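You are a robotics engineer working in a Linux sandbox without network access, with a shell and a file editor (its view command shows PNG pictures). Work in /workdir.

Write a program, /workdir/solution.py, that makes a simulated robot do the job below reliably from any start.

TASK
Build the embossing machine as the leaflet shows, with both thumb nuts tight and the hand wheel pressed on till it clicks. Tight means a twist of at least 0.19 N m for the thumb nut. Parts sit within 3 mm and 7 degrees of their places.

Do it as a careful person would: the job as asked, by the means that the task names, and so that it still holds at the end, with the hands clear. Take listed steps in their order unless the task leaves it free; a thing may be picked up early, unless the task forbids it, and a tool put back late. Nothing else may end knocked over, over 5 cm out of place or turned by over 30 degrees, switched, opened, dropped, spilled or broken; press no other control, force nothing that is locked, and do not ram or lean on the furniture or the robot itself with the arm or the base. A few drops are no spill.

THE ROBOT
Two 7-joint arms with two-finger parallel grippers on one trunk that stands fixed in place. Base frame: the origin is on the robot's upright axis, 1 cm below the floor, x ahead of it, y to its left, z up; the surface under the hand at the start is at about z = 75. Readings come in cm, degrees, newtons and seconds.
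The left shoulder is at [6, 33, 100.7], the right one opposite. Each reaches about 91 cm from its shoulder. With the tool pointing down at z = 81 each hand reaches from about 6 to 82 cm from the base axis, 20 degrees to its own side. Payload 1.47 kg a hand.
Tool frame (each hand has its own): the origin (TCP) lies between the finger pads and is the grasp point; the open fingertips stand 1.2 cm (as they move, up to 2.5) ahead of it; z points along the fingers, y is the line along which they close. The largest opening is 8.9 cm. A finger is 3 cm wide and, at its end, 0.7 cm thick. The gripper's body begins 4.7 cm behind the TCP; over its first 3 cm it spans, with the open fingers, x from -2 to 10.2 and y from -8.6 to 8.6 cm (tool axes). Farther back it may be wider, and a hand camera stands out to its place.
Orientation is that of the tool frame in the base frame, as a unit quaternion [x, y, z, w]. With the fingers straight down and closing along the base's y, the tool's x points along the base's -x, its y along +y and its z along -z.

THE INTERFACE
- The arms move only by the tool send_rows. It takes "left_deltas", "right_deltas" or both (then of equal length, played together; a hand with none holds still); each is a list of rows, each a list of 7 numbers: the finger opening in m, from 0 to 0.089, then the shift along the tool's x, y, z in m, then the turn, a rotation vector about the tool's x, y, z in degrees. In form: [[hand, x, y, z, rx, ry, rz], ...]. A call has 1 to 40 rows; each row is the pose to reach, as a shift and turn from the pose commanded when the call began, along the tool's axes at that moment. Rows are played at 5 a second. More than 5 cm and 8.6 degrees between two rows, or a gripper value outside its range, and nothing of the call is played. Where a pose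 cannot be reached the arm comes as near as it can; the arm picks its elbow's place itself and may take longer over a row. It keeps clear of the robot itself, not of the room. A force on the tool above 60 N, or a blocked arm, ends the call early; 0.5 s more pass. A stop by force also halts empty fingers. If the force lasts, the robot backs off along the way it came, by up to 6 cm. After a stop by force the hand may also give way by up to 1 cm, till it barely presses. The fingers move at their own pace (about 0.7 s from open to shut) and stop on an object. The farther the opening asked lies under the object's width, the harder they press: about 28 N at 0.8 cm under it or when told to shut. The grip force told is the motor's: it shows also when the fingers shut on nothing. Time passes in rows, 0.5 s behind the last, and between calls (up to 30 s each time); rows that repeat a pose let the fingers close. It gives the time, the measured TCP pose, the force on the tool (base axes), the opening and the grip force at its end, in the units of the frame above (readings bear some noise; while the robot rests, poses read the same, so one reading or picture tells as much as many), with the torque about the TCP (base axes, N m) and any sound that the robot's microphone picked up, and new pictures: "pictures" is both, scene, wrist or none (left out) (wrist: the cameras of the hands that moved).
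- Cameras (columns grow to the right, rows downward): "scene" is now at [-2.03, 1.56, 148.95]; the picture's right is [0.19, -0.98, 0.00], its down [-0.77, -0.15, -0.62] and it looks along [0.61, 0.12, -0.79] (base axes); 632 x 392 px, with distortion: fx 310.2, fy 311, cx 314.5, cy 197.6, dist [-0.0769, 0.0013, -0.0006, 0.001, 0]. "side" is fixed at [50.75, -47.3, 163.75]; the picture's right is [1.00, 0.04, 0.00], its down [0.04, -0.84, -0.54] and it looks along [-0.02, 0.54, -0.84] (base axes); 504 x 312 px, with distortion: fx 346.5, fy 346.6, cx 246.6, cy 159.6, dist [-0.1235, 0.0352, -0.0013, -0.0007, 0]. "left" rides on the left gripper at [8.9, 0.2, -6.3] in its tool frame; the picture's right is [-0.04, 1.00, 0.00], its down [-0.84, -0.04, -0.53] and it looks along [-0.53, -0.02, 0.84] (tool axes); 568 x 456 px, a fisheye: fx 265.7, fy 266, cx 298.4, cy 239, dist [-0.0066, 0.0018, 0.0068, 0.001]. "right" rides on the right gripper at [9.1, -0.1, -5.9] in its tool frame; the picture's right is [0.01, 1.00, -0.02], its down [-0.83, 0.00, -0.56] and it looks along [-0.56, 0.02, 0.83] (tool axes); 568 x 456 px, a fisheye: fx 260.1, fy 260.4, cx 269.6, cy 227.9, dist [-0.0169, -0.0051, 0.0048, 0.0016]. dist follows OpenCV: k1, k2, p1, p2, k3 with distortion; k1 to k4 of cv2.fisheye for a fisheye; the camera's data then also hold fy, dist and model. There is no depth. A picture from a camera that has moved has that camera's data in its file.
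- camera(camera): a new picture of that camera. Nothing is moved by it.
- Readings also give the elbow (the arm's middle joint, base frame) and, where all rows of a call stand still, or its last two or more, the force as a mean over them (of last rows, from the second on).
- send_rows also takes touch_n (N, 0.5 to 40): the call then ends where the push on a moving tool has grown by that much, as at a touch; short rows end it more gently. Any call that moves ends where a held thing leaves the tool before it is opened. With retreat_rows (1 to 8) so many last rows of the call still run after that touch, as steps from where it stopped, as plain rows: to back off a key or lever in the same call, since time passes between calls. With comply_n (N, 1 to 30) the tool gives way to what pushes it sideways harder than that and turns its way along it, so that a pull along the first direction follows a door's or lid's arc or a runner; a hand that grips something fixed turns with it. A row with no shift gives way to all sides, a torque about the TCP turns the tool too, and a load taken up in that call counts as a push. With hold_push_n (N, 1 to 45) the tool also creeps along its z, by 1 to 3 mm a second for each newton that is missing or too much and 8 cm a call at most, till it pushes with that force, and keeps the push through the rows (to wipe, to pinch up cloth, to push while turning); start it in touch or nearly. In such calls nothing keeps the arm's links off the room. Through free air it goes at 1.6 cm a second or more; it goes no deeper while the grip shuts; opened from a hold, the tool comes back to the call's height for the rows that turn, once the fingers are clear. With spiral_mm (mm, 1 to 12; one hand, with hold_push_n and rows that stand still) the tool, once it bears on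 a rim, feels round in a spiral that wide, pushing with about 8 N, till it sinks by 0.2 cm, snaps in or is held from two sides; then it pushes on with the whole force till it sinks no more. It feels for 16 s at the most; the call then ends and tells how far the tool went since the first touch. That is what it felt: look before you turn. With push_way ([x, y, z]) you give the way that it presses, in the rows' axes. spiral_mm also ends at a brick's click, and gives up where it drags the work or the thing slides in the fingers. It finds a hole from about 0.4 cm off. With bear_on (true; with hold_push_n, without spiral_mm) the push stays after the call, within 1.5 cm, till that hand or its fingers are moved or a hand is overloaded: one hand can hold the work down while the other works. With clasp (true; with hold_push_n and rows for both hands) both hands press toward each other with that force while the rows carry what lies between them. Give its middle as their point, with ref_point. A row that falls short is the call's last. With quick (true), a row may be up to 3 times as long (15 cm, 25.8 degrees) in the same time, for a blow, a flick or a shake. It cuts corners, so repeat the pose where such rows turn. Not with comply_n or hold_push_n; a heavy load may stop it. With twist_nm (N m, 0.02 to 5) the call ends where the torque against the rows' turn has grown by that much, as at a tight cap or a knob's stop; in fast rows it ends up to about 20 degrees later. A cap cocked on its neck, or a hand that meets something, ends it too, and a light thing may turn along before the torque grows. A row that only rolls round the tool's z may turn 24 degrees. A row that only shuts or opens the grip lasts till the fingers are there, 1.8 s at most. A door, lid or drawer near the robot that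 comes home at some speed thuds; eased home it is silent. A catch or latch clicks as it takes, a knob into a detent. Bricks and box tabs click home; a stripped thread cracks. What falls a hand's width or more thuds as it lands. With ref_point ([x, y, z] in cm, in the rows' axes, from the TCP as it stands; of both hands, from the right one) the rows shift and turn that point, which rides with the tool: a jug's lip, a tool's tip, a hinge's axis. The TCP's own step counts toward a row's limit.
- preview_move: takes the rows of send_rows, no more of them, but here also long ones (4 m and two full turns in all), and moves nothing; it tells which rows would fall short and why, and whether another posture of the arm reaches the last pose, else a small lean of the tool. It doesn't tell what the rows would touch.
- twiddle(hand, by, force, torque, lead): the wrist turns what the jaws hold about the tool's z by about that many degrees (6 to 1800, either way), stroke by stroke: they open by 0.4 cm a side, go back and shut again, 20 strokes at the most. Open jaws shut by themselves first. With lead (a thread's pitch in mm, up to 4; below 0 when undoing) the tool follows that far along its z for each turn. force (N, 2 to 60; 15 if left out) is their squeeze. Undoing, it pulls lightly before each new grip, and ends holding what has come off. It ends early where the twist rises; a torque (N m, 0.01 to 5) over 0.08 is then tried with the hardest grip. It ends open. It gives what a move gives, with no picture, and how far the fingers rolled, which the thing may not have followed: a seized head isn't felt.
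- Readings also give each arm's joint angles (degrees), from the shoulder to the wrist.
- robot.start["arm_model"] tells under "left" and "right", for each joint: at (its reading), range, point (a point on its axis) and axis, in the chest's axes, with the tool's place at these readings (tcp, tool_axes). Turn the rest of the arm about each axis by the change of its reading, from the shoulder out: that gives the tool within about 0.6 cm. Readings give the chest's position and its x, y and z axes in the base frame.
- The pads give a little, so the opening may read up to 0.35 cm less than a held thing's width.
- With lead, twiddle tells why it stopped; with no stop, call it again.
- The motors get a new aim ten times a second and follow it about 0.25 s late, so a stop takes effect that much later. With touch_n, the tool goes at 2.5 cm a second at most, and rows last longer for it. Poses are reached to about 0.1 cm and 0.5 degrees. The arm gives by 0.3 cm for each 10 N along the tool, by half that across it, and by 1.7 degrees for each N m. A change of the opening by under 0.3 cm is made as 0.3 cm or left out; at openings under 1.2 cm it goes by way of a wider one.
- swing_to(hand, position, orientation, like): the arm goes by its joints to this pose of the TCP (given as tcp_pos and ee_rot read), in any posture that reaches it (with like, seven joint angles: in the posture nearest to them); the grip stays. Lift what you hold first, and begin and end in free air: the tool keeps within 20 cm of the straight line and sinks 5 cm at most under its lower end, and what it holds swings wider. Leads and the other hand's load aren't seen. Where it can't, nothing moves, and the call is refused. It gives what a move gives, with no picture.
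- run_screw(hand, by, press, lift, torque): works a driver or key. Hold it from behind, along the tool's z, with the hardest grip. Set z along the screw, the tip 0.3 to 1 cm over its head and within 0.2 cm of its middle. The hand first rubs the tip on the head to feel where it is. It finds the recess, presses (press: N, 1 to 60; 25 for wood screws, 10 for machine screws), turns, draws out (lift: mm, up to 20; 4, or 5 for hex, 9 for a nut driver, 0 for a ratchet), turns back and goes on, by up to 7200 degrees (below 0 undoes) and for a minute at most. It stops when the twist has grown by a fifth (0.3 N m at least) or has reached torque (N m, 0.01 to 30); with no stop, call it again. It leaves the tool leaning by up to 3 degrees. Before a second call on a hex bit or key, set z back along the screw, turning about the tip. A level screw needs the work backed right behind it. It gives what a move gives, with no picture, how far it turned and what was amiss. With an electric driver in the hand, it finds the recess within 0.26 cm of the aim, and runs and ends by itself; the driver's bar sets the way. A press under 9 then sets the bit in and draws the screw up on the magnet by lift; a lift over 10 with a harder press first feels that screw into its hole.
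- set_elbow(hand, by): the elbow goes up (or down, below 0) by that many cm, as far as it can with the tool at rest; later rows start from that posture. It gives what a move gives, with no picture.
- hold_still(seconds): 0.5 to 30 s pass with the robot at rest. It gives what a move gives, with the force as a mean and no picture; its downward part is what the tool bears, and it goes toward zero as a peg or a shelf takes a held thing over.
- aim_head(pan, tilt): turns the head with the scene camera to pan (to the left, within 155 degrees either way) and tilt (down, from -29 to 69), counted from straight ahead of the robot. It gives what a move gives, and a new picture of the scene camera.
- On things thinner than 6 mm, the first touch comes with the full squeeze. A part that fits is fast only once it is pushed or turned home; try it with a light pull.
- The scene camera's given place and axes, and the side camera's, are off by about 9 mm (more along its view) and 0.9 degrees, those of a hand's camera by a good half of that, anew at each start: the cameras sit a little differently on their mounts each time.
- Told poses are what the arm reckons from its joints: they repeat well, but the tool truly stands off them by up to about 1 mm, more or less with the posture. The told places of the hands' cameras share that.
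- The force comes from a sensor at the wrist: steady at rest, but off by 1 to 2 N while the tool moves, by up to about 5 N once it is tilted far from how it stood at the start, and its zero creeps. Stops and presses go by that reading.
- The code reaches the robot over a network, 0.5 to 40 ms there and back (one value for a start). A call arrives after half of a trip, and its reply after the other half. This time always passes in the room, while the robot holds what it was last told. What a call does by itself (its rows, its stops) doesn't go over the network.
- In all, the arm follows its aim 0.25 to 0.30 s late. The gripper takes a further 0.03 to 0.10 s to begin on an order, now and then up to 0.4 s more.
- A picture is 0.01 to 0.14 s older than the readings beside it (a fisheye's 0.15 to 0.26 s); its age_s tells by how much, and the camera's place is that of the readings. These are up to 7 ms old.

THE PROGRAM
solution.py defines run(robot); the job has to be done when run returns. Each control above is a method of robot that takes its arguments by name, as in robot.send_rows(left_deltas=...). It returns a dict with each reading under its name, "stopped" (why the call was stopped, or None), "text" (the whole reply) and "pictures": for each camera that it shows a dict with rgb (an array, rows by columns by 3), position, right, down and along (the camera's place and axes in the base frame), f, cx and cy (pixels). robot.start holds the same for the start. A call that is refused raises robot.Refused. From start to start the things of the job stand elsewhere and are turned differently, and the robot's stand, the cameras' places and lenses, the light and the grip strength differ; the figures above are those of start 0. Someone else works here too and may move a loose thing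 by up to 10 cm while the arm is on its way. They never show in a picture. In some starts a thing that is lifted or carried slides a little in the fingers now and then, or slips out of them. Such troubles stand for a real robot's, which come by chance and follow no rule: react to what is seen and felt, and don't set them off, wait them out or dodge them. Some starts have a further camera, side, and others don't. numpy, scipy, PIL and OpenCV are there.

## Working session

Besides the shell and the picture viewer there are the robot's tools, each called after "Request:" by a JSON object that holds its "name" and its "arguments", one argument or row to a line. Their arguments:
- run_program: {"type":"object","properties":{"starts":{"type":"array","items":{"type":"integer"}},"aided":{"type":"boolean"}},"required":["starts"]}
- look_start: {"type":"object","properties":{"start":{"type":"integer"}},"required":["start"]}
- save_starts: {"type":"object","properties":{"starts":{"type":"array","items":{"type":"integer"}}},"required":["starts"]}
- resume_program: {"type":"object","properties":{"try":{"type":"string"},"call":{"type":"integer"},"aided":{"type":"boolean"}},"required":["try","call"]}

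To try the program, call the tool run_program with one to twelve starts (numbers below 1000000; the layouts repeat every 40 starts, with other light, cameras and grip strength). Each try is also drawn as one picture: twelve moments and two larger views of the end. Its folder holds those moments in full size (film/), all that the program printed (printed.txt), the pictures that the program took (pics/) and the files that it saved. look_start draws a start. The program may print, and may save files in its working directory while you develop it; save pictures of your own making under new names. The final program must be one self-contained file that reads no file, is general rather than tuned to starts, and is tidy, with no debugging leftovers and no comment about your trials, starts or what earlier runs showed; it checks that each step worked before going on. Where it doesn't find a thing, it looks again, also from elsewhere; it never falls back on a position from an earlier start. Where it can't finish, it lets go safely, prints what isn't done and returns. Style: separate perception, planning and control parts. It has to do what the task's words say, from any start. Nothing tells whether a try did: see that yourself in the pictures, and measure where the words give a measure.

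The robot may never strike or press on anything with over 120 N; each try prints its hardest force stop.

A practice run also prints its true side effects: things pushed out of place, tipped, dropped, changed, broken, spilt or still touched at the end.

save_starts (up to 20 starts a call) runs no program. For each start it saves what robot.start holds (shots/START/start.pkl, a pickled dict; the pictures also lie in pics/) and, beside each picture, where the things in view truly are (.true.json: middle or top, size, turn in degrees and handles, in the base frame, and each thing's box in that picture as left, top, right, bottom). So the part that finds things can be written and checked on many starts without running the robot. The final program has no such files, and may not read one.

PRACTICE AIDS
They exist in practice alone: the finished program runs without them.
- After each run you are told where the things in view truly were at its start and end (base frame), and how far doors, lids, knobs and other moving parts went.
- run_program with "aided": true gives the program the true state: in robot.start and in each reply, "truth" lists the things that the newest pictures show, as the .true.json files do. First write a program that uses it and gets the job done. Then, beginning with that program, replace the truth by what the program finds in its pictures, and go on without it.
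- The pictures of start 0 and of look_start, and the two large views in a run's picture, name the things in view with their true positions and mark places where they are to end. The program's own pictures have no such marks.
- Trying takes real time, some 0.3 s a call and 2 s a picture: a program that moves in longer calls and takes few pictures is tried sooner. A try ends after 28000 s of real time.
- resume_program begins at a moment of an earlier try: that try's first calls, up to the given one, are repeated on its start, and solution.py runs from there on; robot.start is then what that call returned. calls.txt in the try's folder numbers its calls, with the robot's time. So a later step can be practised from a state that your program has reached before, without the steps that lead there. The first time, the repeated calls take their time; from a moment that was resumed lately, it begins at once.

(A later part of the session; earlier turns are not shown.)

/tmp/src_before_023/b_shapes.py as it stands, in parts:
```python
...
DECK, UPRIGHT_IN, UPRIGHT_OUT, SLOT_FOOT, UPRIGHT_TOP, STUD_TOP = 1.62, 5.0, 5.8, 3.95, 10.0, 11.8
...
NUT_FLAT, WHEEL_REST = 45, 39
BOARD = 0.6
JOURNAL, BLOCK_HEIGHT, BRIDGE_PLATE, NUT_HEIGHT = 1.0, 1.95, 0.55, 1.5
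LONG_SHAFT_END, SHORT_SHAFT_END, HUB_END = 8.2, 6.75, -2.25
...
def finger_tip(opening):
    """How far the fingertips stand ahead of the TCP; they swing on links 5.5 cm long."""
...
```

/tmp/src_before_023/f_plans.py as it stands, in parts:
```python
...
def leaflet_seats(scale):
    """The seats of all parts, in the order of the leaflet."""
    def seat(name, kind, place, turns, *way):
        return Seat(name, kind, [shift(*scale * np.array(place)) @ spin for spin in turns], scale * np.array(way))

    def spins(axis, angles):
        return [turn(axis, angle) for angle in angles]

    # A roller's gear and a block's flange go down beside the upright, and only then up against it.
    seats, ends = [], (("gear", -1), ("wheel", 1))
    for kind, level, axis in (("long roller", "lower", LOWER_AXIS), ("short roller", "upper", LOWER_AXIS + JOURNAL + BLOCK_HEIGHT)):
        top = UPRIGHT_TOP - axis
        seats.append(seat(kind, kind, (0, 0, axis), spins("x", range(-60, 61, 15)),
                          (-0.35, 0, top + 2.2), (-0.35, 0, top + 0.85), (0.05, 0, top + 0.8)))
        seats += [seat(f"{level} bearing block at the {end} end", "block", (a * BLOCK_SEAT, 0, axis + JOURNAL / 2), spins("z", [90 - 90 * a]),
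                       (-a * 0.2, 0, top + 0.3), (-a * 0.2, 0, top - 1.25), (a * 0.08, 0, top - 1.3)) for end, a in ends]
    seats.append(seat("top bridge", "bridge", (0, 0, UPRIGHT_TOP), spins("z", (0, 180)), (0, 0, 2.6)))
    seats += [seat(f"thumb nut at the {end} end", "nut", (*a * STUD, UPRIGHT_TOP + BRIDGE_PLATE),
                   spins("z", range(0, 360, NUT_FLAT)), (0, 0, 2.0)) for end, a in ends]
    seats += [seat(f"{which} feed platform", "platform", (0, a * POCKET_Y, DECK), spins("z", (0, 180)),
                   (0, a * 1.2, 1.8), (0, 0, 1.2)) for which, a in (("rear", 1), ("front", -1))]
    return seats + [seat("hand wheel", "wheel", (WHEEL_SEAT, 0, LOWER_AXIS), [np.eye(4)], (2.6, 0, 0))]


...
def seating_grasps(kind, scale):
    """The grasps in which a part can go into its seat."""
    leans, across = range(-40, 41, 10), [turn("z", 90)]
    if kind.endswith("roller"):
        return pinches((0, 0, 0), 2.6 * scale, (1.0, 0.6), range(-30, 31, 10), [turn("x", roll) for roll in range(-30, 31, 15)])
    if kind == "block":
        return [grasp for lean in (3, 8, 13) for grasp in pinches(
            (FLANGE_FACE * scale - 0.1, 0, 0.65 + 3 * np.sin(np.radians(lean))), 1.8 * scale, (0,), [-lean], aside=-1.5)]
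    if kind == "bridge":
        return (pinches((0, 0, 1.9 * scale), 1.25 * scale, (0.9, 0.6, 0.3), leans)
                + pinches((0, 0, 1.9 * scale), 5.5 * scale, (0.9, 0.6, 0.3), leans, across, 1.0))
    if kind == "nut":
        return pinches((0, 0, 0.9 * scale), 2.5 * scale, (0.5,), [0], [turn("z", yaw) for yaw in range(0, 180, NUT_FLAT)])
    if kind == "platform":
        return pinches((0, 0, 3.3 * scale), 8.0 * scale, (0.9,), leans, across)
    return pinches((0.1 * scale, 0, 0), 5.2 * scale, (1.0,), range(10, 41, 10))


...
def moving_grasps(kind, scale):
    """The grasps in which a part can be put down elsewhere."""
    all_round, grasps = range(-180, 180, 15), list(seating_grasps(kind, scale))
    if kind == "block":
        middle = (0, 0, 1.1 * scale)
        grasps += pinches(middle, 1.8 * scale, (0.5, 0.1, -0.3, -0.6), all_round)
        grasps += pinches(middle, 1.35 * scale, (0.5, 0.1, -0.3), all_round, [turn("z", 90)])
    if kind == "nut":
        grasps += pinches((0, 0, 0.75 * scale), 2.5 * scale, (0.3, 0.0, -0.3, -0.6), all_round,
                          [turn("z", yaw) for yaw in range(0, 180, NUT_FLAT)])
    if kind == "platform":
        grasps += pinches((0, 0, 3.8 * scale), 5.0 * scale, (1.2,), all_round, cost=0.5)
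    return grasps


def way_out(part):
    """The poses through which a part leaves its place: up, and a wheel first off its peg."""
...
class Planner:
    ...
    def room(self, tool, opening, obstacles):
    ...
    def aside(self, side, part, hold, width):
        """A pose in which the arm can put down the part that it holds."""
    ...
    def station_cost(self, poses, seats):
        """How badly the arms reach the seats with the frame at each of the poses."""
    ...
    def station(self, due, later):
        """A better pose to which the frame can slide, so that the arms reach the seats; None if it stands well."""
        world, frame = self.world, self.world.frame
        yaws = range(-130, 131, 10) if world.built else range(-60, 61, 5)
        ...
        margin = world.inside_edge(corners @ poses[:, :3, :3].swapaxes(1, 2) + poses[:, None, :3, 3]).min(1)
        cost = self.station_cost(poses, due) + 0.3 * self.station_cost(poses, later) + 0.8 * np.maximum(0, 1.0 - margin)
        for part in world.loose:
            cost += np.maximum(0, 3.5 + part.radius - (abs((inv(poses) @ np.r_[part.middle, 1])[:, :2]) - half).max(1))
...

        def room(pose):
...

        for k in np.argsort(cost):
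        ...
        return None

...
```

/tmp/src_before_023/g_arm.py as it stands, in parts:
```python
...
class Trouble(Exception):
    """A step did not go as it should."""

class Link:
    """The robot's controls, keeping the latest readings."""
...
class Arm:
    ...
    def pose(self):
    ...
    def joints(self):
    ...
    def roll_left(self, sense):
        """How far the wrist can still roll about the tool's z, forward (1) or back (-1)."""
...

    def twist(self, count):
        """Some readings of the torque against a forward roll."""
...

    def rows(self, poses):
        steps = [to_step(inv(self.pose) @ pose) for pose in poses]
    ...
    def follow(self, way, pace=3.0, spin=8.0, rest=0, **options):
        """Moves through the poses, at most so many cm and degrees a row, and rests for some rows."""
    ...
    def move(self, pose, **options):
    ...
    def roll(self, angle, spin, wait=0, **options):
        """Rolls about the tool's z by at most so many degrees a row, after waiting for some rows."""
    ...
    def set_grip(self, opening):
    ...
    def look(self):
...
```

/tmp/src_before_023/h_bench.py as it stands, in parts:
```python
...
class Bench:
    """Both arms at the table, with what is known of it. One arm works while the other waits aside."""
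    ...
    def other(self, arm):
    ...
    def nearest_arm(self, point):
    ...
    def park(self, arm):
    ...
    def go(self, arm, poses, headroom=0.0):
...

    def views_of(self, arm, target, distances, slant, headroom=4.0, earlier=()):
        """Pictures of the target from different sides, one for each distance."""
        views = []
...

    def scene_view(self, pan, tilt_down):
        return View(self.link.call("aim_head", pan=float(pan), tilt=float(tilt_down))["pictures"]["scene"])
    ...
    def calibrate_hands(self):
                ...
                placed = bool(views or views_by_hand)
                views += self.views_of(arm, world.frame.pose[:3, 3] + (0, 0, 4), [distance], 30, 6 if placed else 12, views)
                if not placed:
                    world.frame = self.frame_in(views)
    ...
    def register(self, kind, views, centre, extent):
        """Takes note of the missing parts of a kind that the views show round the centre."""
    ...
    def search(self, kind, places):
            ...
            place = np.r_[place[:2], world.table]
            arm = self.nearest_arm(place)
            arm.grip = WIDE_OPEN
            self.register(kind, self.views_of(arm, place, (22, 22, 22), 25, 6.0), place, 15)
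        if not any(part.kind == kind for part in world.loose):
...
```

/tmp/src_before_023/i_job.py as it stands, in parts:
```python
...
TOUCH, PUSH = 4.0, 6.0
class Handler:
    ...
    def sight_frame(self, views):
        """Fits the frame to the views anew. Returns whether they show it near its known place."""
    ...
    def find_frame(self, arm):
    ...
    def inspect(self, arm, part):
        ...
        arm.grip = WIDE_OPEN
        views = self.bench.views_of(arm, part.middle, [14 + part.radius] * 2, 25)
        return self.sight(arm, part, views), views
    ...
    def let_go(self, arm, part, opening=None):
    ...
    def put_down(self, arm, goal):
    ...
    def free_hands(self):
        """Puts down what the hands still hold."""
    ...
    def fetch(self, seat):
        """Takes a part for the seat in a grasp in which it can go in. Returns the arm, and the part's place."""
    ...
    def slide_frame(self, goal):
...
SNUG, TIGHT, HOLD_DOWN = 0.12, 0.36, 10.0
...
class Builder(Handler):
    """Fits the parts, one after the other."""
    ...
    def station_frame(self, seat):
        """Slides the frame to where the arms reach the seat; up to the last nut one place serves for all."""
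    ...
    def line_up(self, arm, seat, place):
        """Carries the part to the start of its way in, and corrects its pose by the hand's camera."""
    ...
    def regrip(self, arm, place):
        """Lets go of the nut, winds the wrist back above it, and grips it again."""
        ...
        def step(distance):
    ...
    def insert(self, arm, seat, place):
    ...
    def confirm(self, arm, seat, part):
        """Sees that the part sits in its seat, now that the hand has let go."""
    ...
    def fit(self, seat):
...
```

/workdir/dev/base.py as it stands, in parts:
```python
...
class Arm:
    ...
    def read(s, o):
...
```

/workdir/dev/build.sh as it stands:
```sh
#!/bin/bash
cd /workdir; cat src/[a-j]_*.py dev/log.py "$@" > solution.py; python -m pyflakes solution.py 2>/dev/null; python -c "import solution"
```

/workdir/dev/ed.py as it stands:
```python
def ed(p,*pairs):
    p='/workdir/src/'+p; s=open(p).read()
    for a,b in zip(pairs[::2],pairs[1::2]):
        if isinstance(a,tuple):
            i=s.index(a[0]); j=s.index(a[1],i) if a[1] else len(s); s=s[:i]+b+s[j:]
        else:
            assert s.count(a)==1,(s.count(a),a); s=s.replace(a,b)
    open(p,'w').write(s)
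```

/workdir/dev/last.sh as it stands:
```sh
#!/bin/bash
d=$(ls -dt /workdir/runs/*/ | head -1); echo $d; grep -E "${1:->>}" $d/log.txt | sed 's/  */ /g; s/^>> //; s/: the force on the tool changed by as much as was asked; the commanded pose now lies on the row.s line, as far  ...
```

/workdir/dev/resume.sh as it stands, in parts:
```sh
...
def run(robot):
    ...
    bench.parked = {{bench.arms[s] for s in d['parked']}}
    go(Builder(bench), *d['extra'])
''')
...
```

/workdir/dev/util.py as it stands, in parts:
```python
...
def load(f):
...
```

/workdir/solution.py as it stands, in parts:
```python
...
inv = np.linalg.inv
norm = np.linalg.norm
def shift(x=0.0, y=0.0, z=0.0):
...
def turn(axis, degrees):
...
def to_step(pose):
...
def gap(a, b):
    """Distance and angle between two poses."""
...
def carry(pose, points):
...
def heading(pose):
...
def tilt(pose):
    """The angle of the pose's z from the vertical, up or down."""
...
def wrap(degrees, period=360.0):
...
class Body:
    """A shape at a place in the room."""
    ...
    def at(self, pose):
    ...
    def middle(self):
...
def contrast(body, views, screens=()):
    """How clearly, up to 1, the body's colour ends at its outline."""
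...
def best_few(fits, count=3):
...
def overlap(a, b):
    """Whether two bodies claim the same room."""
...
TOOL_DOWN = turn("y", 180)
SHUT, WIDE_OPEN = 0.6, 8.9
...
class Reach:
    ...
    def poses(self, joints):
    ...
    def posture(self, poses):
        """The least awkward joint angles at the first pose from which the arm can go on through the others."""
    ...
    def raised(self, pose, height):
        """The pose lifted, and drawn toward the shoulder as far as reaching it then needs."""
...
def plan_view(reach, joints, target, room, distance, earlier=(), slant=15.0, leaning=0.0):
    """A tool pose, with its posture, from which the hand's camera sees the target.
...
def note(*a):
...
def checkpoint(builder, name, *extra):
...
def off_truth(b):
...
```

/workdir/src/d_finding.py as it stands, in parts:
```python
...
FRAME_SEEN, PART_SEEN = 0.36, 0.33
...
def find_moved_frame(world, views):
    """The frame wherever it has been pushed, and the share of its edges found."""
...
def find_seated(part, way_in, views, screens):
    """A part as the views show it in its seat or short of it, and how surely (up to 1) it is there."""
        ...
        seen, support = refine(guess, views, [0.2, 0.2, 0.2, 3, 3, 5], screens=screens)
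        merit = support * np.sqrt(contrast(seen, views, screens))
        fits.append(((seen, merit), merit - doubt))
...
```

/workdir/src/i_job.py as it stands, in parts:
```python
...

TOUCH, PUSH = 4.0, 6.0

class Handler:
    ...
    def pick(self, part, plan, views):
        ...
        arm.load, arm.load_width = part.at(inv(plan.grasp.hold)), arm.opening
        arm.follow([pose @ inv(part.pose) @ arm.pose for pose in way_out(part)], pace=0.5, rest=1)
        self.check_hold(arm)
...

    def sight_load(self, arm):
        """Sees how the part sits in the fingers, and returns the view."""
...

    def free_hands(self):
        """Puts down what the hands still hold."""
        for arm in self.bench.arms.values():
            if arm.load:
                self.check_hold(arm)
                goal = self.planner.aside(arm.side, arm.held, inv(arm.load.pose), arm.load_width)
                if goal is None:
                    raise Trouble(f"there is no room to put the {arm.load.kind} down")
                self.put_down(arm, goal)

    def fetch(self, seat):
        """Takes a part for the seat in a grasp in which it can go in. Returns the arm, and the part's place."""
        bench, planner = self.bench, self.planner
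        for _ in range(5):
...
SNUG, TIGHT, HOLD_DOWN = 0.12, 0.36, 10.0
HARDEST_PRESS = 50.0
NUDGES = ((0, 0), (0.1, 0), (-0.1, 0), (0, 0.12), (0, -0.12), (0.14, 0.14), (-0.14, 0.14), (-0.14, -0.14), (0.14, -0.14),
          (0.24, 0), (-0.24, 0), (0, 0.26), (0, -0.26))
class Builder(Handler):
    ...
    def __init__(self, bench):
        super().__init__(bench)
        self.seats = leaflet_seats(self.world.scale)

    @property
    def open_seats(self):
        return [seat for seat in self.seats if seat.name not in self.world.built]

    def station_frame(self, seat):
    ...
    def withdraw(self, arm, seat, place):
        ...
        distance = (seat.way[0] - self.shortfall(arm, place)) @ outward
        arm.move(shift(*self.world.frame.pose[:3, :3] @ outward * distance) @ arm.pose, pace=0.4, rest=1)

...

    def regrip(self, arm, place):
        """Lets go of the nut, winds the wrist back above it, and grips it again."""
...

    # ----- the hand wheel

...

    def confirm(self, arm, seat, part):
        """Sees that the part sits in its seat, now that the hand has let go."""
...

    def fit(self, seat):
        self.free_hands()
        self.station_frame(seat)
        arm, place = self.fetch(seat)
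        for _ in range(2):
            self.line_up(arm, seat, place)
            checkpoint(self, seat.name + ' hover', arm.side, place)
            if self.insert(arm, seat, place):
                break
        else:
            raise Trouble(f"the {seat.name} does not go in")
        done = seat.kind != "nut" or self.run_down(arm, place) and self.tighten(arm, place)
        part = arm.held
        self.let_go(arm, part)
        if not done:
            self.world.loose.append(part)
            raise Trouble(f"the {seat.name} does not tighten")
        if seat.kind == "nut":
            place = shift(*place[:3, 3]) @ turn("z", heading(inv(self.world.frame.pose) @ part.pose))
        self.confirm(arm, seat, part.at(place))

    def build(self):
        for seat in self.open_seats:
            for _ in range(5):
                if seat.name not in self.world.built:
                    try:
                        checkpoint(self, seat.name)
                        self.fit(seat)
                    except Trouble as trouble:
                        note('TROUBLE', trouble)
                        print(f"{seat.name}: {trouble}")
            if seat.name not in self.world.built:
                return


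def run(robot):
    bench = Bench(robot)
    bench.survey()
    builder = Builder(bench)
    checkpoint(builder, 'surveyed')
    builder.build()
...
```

```bash
cd /workdir && PYTHONPATH=dev python - <<'P'
from ed import ed
ed('d_finding.py',
 'merit = support * np.sqrt(contrast(seen, views, screens))','merit = support * (1.0 if part.kind == "wheel" else np.sqrt(contrast(seen, views, screens)))')
ed('f_plans.py','(0.05, 0, top + 0.8)','(-0.08, 0, top + 0.8)',
 '''cost = self.station_cost(poses, due) + 0.3 * self.station_cost(poses, later) + 0.8 * np.maximum(0, 1.0 - margin)''',
 '''cost = self.station_cost(poses, due) + 0.3 * self.station_cost(poses, later)
        cost += 0.8 * np.maximum(0, 1.0 - margin) if later else 3.0 * np.maximum(0, 1.5 - margin)''')
ed('g_arm.py',('    def twist(','    def rows('),'',
 '''class Link:''','''def persist(title, step, attempts):
    """Tries a step until it goes without trouble. Returns whether it did."""
    for _ in range(attempts):
        try:
            step()
            return True
        except Trouble as trouble:
            note('TROUBLE', trouble)
            print(f"{title}: {trouble}")
    return False


class Link:''')
ed('h_bench.py',
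 ('''        """Pictures of the target from different sides''','    def scene_view'),'''        """Pictures of the target from different sides, one for each distance; if need be, by the other hand."""
        views = []
        for hand in (arm, self.other(arm)):
            for distance in distances:
                plan = plan_view(hand.reach, hand.joints, target, self.room(hand, headroom), distance,
                                 [view.eye for view in list(earlier) + views], slant)
                if plan:
                    self.go(hand, plan[:1], headroom)
                    views.append(hand.look())
            if views or earlier:
                return views
        raise Trouble("the hands find no place to look from")

''')
ed('i_job.py',
 ('        arm.follow([pose @ inv(part.pose) @ arm.pose for pose in way_out','    def sight_load'),'''        way = [pose @ inv(part.pose) @ arm.pose for pose in way_out(part)]
        start, stopped = arm.pose, arm.follow(way, pace=0.5, touch_n=PULL, rest=1)["stopped"]
        self.check_hold(arm)
        if stopped:
            arm.move(start, pace=0.3, touch_n=PULL, rest=1)
            self.world.loose.append(arm.held)
            self.let_go(arm, part, plan.opening)
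            raise Trouble(f"the {part.kind} is caught")
        return arm

    def holds(self, arm):
        """Whether the hand still has a load. One that it has lost is looked for later."""
        if arm.load and arm.opening < arm.load_width - 0.4:
            arm.load = None
            self.last_seen = [arm.pose[:3, 3]] + self.last_seen
        return arm.load is not None

    def check_hold(self, arm):
        if not self.holds(arm):
            raise Trouble("the part slipped out of the fingers")

''',
 'TOUCH, PUSH = 4.0, 6.0','TOUCH, PUSH, PULL = 4.0, 6.0, 12.0',
 ('    def free_hands(','    def fetch('),'''    def free_hands(self):
        """Puts down what the hands still hold: on a free spot, or else on what is right below."""
        for arm in self.bench.arms.values():
            if self.holds(arm):
                goal = self.planner.aside(arm.side, arm.held, inv(arm.load.pose), arm.load_width)
                if goal is not None:
                    self.put_down(arm, goal)
                else:
                    arm.move(shift(z=self.world.table - arm.pose[2, 3]) @ arm.pose, pace=0.3, touch_n=TOUCH)
                    self.world.loose.append(arm.held)
                    self.let_go(arm, arm.held)

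''',
 '''        self.seats = leaflet_seats(self.world.scale)

    @property
    def open_seats(self):
        return [seat for seat in self.seats if seat.name not in self.world.built]
''','''        self.open_seats = leaflet_seats(self.world.scale)
        self.tried_place = None
''',
 'arm.move(shift(*self.world.frame.pose[:3, :3] @ outward * distance) @ arm.pose, pace=0.4, rest=1)',
 '''if arm.move(shift(*self.world.frame.pose[:3, :3] @ outward * distance) @ arm.pose, pace=0.4, touch_n=PULL, rest=1)["stopped"]:
            self.check_hold(arm)
            self.let_go(arm, arm.held)
            raise Trouble(f"the {seat.name} does not come out again")''',
 ('    def regrip(','    # ----- the hand wheel'),'''    def grip_nut(self, arm, nut):
        """Winds the wrist back above the nut, and grips the nut by two flats."""
        width, fitted = NUT_WIDTH * nut.scale, [part for part in self.world.fitted if part.kind != "nut"]
        yaw = heading(arm.pose) + 180 + wrap(heading(nut.pose) - heading(arm.pose), NUT_FLAT)
        level = self.world.table + (UPRIGHT_TOP + BRIDGE_PLATE + 0.88) * nut.scale + finger_tip(width)
        start = shift(*nut.middle[:2], level) @ turn("z", yaw) @ TOOL_DOWN
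        arm.set_grip(width + 0.7)
        arm.follow([shift(z=max(level + 1.8 - arm.pose[2, 3], 0)) @ arm.pose, shift(z=1.8) @ start], pace=0.9, rest=1)
        most = arm.roll_left(-1) // NUT_FLAT * NUT_FLAT
        back = max((most, most - NUT_FLAT), key=lambda angle: min(0.15, self.planner.room(start @ turn("z", -angle), width + 0.6, fitted)))
        arm.roll(-back, 22)
        tool = start @ turn("z", -back)
        arm.follow([shift(z=1.8) @ tool, tool], pace=0.4, touch_n=TOUCH, rest=2)
        arm.set_grip(width - 0.9)
        if not -0.5 < arm.opening - width < 0.3:
            raise Trouble("the fingers missed the nut")

    def turn_down(self, arm, nut):
        """Runs the nut down in long strokes, then tightens it until it stops the wrist twice more.

        The hand presses down meanwhile, so that the frame does not turn along.
        """
        world, stops, press = self.world, 0, HOLD_DOWN
        for _ in range(30):
            self.grip_nut(arm, nut)
            start = arm.pose
            if stops:
                reply = arm.roll(40, 2, wait=4, hold_push_n=press, twist_nm=TIGHT)
            else:
                reply = arm.roll(min(arm.roll_left(1), 300), 18, hold_push_n=3.0, twist_nm=SNUG)
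            stopped = "torque" in (reply["stopped"] or "")
            note('stroke', stops, to_step(inv(start) @ arm.pose)[[0, 1, 2, 5]], arm.joints[[2, 6]], arm.opening, arm.force, stopped)
            if stops and not stopped:
                frame, support = find_moved_frame(world, [arm.look()])
                note('turned?', round(support, 2), to_step(inv(world.frame.pose) @ frame.pose), off_truth(frame))
                if support > FRAME_SEEN and gap(frame.pose, world.frame.pose)[1] > 10:
                    world.frame, press = frame, min(press + 6, 25)
                    stops, stopped = 0, True
            nut = nut.at(shift(*nut.pose[:3, 3]) @ turn("z", heading(arm.pose)))
            stops = stops + 1 if stopped else 0
            if stops == 3:
                return
        raise Trouble("the nut does not tighten")

    def fasten(self, seat):
        """Screws down the nut that sits on its stud."""
        world, nut = self.world, self.world.fitted[-1]
        above = shift(z=4.5) @ nut.pose
        options = [((arm, tool), -arm.reach.posture([tool, shift(z=-2.0) @ tool])[1] - gap(arm.pose, tool) @ np.array([0.05, 0.01]))
                   for arm in self.bench.arms.values() for yaw in range(0, 360, NUT_FLAT) for tool in [above @ turn("z", yaw) @ TOOL_DOWN]]
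        arm, tool = best_few(options)[0]
        arm.grip = NUT_WIDTH * nut.scale + 0.7
        self.bench.go(arm, [arm.reach.raised(tool, 1.0), tool])
        try:
            self.turn_down(arm, nut)
        finally:
            self.let_go(arm, nut, NUT_WIDTH * nut.scale + 0.7)
        self.tried_place = shift(*seat.poses[0][:3, 3]) @ turn("z", heading(arm.pose) - heading(world.frame.pose))

''',
 ('    def confirm(',None),'''    def fit(self, seat):
        """Brings a part into its seat and lets go of it."""
        self.station_frame(seat)
        arm, place = self.fetch(seat)
        self.tried_place = place
        for _ in range(2):
            self.line_up(arm, seat, place)
            checkpoint(self, seat.name + ' hover', arm.side, place)
            if self.insert(arm, seat, place):
                return self.let_go(arm, arm.held)
        raise Trouble(f"the {seat.name} does not go in")

    def sits(self, seat, sureness, leeway=0.45):
        """Looks whether a part sits in the seat, and takes note of what is there."""
        bench, world = self.bench, self.world
        world.built.pop(seat.name, None)
        part = Body(seat.kind, self.tried_place, world.scale)
        target = carry(world.frame.pose, part.middle)
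        arm = min(bench.arms.values(), key=lambda hand: norm(hand.pose[:3, 3] - target))
        views = [arm.look()] if norm(arm.pose[:3, 3] - target) < 10 else []
        for thorough in ((False, True) if views else (True,)):
            if thorough:
                arm.grip = WIDE_OPEN
                views += bench.views_of(arm, target, [14 + part.radius] * 2, 30, earlier=views)
            if not self.sight_frame(views) and thorough:
                self.find_frame(arm)
            frame, way_in = world.frame.pose, np.diag(seat.way[0])[seat.way[0].argmax()]
            due = part.at(frame @ part.pose)
            seen, merit = find_seated(due, frame[:3, :3] @ way_in, views, [world.frame] + world.fitted)
            note('sits', round(merit, 2), (seen.middle - due.middle) @ frame[:3, :3], to_step(inv(due.pose) @ seen.pose)[3:], off_truth(due))
            if merit > sureness and norm(seen.middle - due.middle) < leeway and tilt(inv(due.pose) @ seen.pose) < 5 + 3 * (part.radius < 3):
                world.built[seat.name] = part.at(part.pose @ turn("z", heading(inv(due.pose) @ seen.pose) * (seat.kind == "nut")))
                return True
        if merit > SURELY:
            world.loose.append(seen)
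        self.last_seen = self.last_seen[:1] + [target]
        return False

    def complete(self, seat):
        """Does one step of the leaflet, going on from wherever an earlier attempt ended."""
        checkpoint(self, seat.name)
        self.free_hands()
        leeway = 1.2 if seat.kind == "nut" else 0.45
        if self.tried_place is None or not self.sits(seat, SURELY, leeway * (seat.kind != "wheel" or self.bench.link.clicked)):
            self.tried_place = None
            self.fit(seat)
            if not self.sits(seat, LIKELY, leeway):
                raise Trouble("the part is not seen in its seat")
        if seat.kind == "nut":
            self.fasten(seat)
            if not self.sits(seat, LIKELY):
                raise Trouble("the nut is not seen down on the bridge")

    def draw_back(self):
        """Slides the machine away from the table's edge, if it stands too near it."""
        goal = self.planner.station([], [])
        if goal is not None:
            self.slide_frame(goal)

    def build(self):
        while self.open_seats and persist(self.open_seats[0].name, lambda: self.complete(self.open_seats[0]), 8):
            self.open_seats, self.tried_place = self.open_seats[1:], None
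        persist("letting go", self.free_hands, 3)
        checkpoint(self, 'built')
        persist("drawing the machine back", self.draw_back, 2)


def run(robot):
    bench, undone = Bench(robot), leaflet_seats(1.0)
    if persist("looking at the table", bench.survey, 3):
        builder = Builder(bench)
        builder.build()
        undone = builder.open_seats
    for arm in bench.arms.values():
        persist("clearing the hands", lambda: bench.park(arm), 3)
    print("Not done: " + ", ".join(seat.name for seat in undone) if undone else "The machine is built.")
''',
 'HARDEST_PRESS = 50.0','HARDEST_PRESS = 50.0\nLIKELY, SURELY = 0.25, 0.4')
ed('b_shapes.py','JOURNAL, BLOCK_HEIGHT, BRIDGE_PLATE, NUT_HEIGHT = 1.0, 1.95, 0.55, 1.5','JOURNAL, BLOCK_HEIGHT, BRIDGE_PLATE, NUT_HEIGHT, NUT_WIDTH = 1.0, 1.95, 0.55, 1.5, 2.5')
ed('f_plans.py','(0, 0, 0.9 * scale), 2.5 * scale','(0, 0, 0.9 * scale), NUT_WIDTH * scale','(0, 0, 0.75 * scale), 2.5 * scale','(0, 0, 0.75 * scale), NUT_WIDTH * scale')
P
python - <<'P'
p='/workdir/dev/resume.sh'; s=open(p).read()
s=s.replace("    go(Builder(bench), *d['extra'])","    B = Builder(bench); B.open_seats = [s for s in B.open_seats if s.name not in w.built or s.name == d['name']]\n    go(B, *d['extra'])")
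open(p,'w').write(s)
P
dev/build.sh && python dev/lint.py solution.py | grep -v "unused local"
```

```text
unused: ['run']
attrs? {'SWIVELS', 'SOLVED'}
```

```bash
cd /workdir && PYTHONPATH=dev python - <<'P'
from ed import ed
ed('h_bench.py',
 ('    def views_of(','    def scene_view'),'''    def views_by(self, arm, target, distances, slant, headroom=4.0, earlier=()):
        """Pictures of the target from different sides, one for each distance from which the hand can look."""
        views = []
        for distance in distances:
            plan = plan_view(arm.reach, arm.joints, target, self.room(arm, headroom), distance,
                             [view.eye for view in list(earlier) + views], slant)
            if plan:
                self.go(arm, plan[:1], headroom)
                views.append(arm.look())
        return views

    def views_of(self, arm, *request):
        """Such pictures by this hand, wide open, or else by the other."""
        for hand in (arm, self.other(arm)):
            if not hand.load:
                hand.grip = WIDE_OPEN
            if views := self.views_by(hand, *request):
                return views
        raise Trouble("the hands find no place to look from")

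''',
 '''                views += self.views_of(arm, world.frame.pose[:3, 3] + (0, 0, 4), [distance], 30, 6 if placed else 12, views)
''','''                views += self.views_by(arm, world.frame.pose[:3, 3] + (0, 0, 4), [distance], 30, 6 if placed else 12, views)
                if not views:
                    raise Trouble(f"the {arm.side} hand finds no place to look from")
''',
 '''            arm = self.nearest_arm(place)
            arm.grip = WIDE_OPEN
            self.register(kind, self.views_of(arm, place''','''            self.register(kind, self.views_of(self.nearest_arm(place), place''')
ed('i_job.py',
 '''        arm.grip = WIDE_OPEN
        views = self.bench.views_of(arm, part.middle''','''        views = self.bench.views_of(arm, part.middle''',
 '''                arm.grip = WIDE_OPEN
                views += bench.views_of(arm, target, [14 + part.radius] * 2, 30, earlier=views)''',
 '''                views += bench.views_of(arm, target, [14 + part.radius] * 2, 30)''',
 'above = shift(z=4.5) @ nut.pose','above = shift(z=5.3) @ nut.pose',
 '        self.tried_place = None\n\n','        self.tried_place, self.felt = None, False\n\n',
 '''        self.tried_place = place
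''','''        self.tried_place, self.felt = place, False
''',
 '''                return self.let_go(arm, arm.held)
''','''                self.felt = True
                self.let_go(arm, arm.held)
                return
''',
 ('    def sits(','    def draw_back'),'''    def sits(self, seat, leeway):
        """Looks whether a part sits in the seat, and takes note of it. One that was felt to go in may show less clearly."""
        bench, world = self.bench, self.world
        world.built.pop(seat.name, None)
        part = Body(seat.kind, self.tried_place, world.scale)
        target, way_in = carry(world.frame.pose, part.middle), np.diag(seat.way[0])[seat.way[0].argmax()]
        arm = min(bench.arms.values(), key=lambda hand: norm(hand.pose[:3, 3] - target))
        views = [arm.look()] if self.felt and norm(arm.pose[:3, 3] - target) < 10 else []
        for thorough in ((False, True) if views else (True,)):
            if thorough:
                views += bench.views_of(arm, target, [14 + part.radius] * 2, 30)
            if not self.sight_frame(views) and thorough:
                self.find_frame(arm)
            due = part.at(world.frame.pose @ part.pose)
            seen, merit = find_seated(due, world.frame.pose[:3, :3] @ way_in, views, [world.frame] + world.fitted)
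            note('sits', round(merit, 2), (seen.middle - due.middle) @ world.frame.pose[:3, :3], to_step(inv(due.pose) @ seen.pose)[3:], off_truth(due))
            if merit > (LIKELY if self.felt else SURELY):
                world.loose = [other for other in world.loose if not overlap(seen, other)]
                off = inv(due.pose) @ seen.pose
                if norm(seen.middle - due.middle) < leeway and tilt(off) < (8 if part.radius < 3 else 5):
                    world.built[seat.name] = part.at(part.pose @ turn("z", heading(off) if seat.kind == "nut" else 0))
                    return True
                if thorough:
                    world.loose.append(seen)
        self.last_seen = [target] if self.felt else self.last_seen
        return False

    def complete(self, seat):
        """Does one step of the leaflet, going on from wherever an earlier attempt ended."""
        checkpoint(self, seat.name)
        self.free_hands()
        leeway = ON_STUD if seat.kind == "nut" else IN_SEAT
        unpressed = seat.kind == "wheel" and not self.felt
        if self.tried_place is None or not self.sits(seat, 0.0 if unpressed else leeway):
            self.fit(seat)
            if not self.sits(seat, leeway):
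                raise Trouble("the part is not seen in its seat")
        if seat.kind == "nut":
            self.fasten(seat)
            if not self.sits(seat, IN_SEAT):
                raise Trouble("the nut is not seen down on the bridge")

''',
 'LIKELY, SURELY = 0.25, 0.4','LIKELY, SURELY = 0.25, 0.4\nIN_SEAT, ON_STUD = 0.45, 1.2')
P
cat > /tmp/go.py <<'P'
def go(B, *extra):
    B.open_seats = B.open_seats[:1]
    B.station_frame = lambda seat: None
    B.build()
P
dev/resume.sh 020_start9 261 /tmp/go.py && python dev/lint.py solution.py | grep -v "unused local"
```

```text
unused: []
attrs? {'SOLVED', 'SWIVELS'}
```

Request:
{"name": "resume_program", "arguments": {
  "try": "020_start9",
  "call": 261,
  "aided": true
}}

```text
start 9: the program ran to its end; ended at 817 s after 93 calls; force stops 0; side effects: none; picture: runs/023_start9/film.png
truly, at the start (base frame, cm): long roller middle [50.2, 30.9, 76.4], turned -135.0 degrees; short roller middle [54.5, 36.3, 76.4], turned -135.0 degrees; top bridge middle [61.9, 40.5, 76.4], turned -34.0 degrees; bearing block middle [55.7, -9.6, 75.2], turned -10.0 degrees; bearing block middle [64.2, -15.4, 75.2], turned 163.0 degrees; bearing block middle [62.6, -25.6, 75.2], turned -72.0 degrees; bearing block middle [52.5, -25.9, 75.2], turned 150.0 degrees; feed platform middle [69.8, -12.4, 76.3], turned -75.0 degrees; feed platform middle [69.4, -23.7, 76.3], turned 140.0 degrees; thumb nut middle [58.4, -18.2, 75.0], turned 7.0 degrees; thumb nut middle [59.3, -23.2, 75.0], turned -82.0 degrees; hand wheel middle [61.6, -11.3, 77.6], turned 82.0 degrees; embosser frame middle [64.4, 8.2, 79.8], turned -58.0 degrees; fittings board middle [64.4, -17.6, 76.3], turned -98.0 degrees; roller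 board middle [55.3, 36.8, 74.8], turned -45.0 degrees
truly, at the end (base frame, cm): long roller middle [54.3, 6.6, 78.4], turned -158.0 degrees; short roller middle [54.0, 7.4, 81.5], turned -158.0 degrees; top bridge middle [54.1, 7.0, 85.5], turned 112.0 degrees; bearing block middle [52.1, 12.1, 80.0], turned 112.0 degrees; bearing block middle [52.0, 12.1, 83.1], turned 113.0 degrees; bearing block middle [56.1, 2.2, 83.1], turned -68.0 degrees; bearing block middle [56.1, 2.2, 80.0], turned -69.0 degrees; feed platform middle [69.8, -12.4, 76.3], turned -75.0 degrees; feed platform middle [69.4, -23.7, 76.3], turned 140.0 degrees; thumb nut middle [50.3, 11.7, 85.6], turned 116.0 degrees; thumb nut middle [59.3, -23.2, 75.0], turned -82.0 degrees; hand wheel middle [61.6, -11.3, 77.6], turned 82.0 degrees; embosser frame middle [54.1, 7.1, 79.8], turned -68.0 degrees; roller board middle [55.3, 36.9, 74.8], turned -45.0 degrees; fittings board middle [64.4, -17.6, 76.3], turned -98.0 degrees; embosser leaflet middle [93.3, 15.0, 86.8], turned -88.0 degrees
```

```bash
cd /workdir && dev/last.sh '>>' 200; cat runs/023_start9/printed.txt
```

```text
/workdir/runs/023_start9/
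===== thumb nut at the gear end call 262 cpu 1
sight nut 0.48 0.56 [-0.11 -0.08 0. 0. 0. 1.89] true-est [-0.03 0.14 -0.05] yaw -19.1 tilt 0
sight nut 0.45 0.54 [ 0.01 -0.02 0. 0. 0. 1.68] true-est [-0.05 0.13 -0.05] yaw -20.8 tilt 0
load 0.4 [0. 0. 0. 0. 0. 0.] true-est [-0.03 -0.01 -0.05] yaw -22.2 tilt 0
frame 0.75 [ 0.06 -0.2 -0.02 0. 0. 0.11] true-est [ 0.05 0.05 -0.02] yaw -0.2 tilt 0
load 0.51 [0. 0. 0. 0. 0. 0.] true-est [-0.04 0.02 0. ] yaw -22.2 tilt 0
frame 0.85 [ 0.03 0.04 -0.01 0. 0. -0.04] true-est [ 0.02 0.01 -0.01] yaw -0.1 tilt 0
===== thumb nut at the gear end hover call 279 cpu 3
lower (0, 0) [0.01 0.02 0.85]
frame 0.78 [-0. -0.02 0. 0. 0. -0.04] true-est [-0.07 0.07 -0.01] yaw -0.1 tilt 0
sits 0.56 [-0.05 0.03 0.78] [ 1.05 -0.91 19.45] true-est [0.03 0.03 0.79] yaw -22.1 tilt 0
stroke 0 [ -0.03 -0.01 0.09 -89.35] [ -3.9 137.8] 2.84 [-1.4 -0.4 3.4] False
stroke 0 [ -0.05 -0.06 0.07 -87.71] [ -8. 138.4] 2.84 [ 1.3 -1.7 2.2] False
stroke 0 [ 0.02 -0.01 0.08 -88.58] [-10.5 138.8] 2.84 [-1.9 -0.9 3.2] False
stroke 0 [ 0.01 -0. 0.11 -89.02] [-12.2 139.2] 2.84 [-1.3 -1.1 3.2] False
stroke 0 [ -0.02 0. 0.08 -89.14] [-12.7 139.1] 2.84 [1.1 2.2 2.6] False
stroke 0 [ -0. 0. 0.07 -90.46] [-13.5 139. ] 2.84 [-0.6 -0.4 2.3] False
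stroke 0 [ 0.01 0.02 0.07 -89.91] [-13.9 139. ] 2.84 [-1.1 -0.8 3.4] False
stroke 0 [ 0.06 0.09 0.11 -89.43] [-14. 139.4] 2.84 [-1.1 2.2 3.3] False
stroke 0 [ -0.04 -0.05 0.07 -130.37] [ -6.9 101.4] 2.84 [ 1.5 1.8 -0.2] True
stroke 1 [-0.01 0. 0.01 7.29] [ 30.8 -101.4] 2.84 [ 0. -0.1 -0.2] True
stroke 2 [0. 0. 0.01 1.64] [ 38.2 -141.5] 2.84 [-0.6 -0.3 0.8] True
frame 0.74 [-0.04 0.02 0. 0. 0. 0.08] true-est [ 0.06 0.01 -0.02] yaw -0.2 tilt 0
sits 0.47 [ 0.03 -0.04 0.1 ] [0.68 0.68 1.34] true-est [0.06 0.02 0.09] yaw 3.4 tilt 0
===== built call 354 cpu 4
```

```bash
cd /workdir && dev/build.sh && cat > dev/sum.sh <<'P'
#!/bin/bash
# dev/sum.sh NNN : troubles of a batch
for d in /workdir/runs/$1_*; do echo "$(basename $d): $(grep -c '^#' $d/log.txt) calls, nudges $(grep -E '>> (lower|slide on)' $d/log.txt | grep -vc '(0, 0)'), $(sed 's/; the commanded.*//; s/(the readings.*//' $d/printed.txt | uniq -c | sed 's/^ *1 //; s/^ *//' | cut -c1-${2:-170} | tr '\n' '|')"; done
P
chmod +x dev/sum.sh
```

```text
(no output)
```

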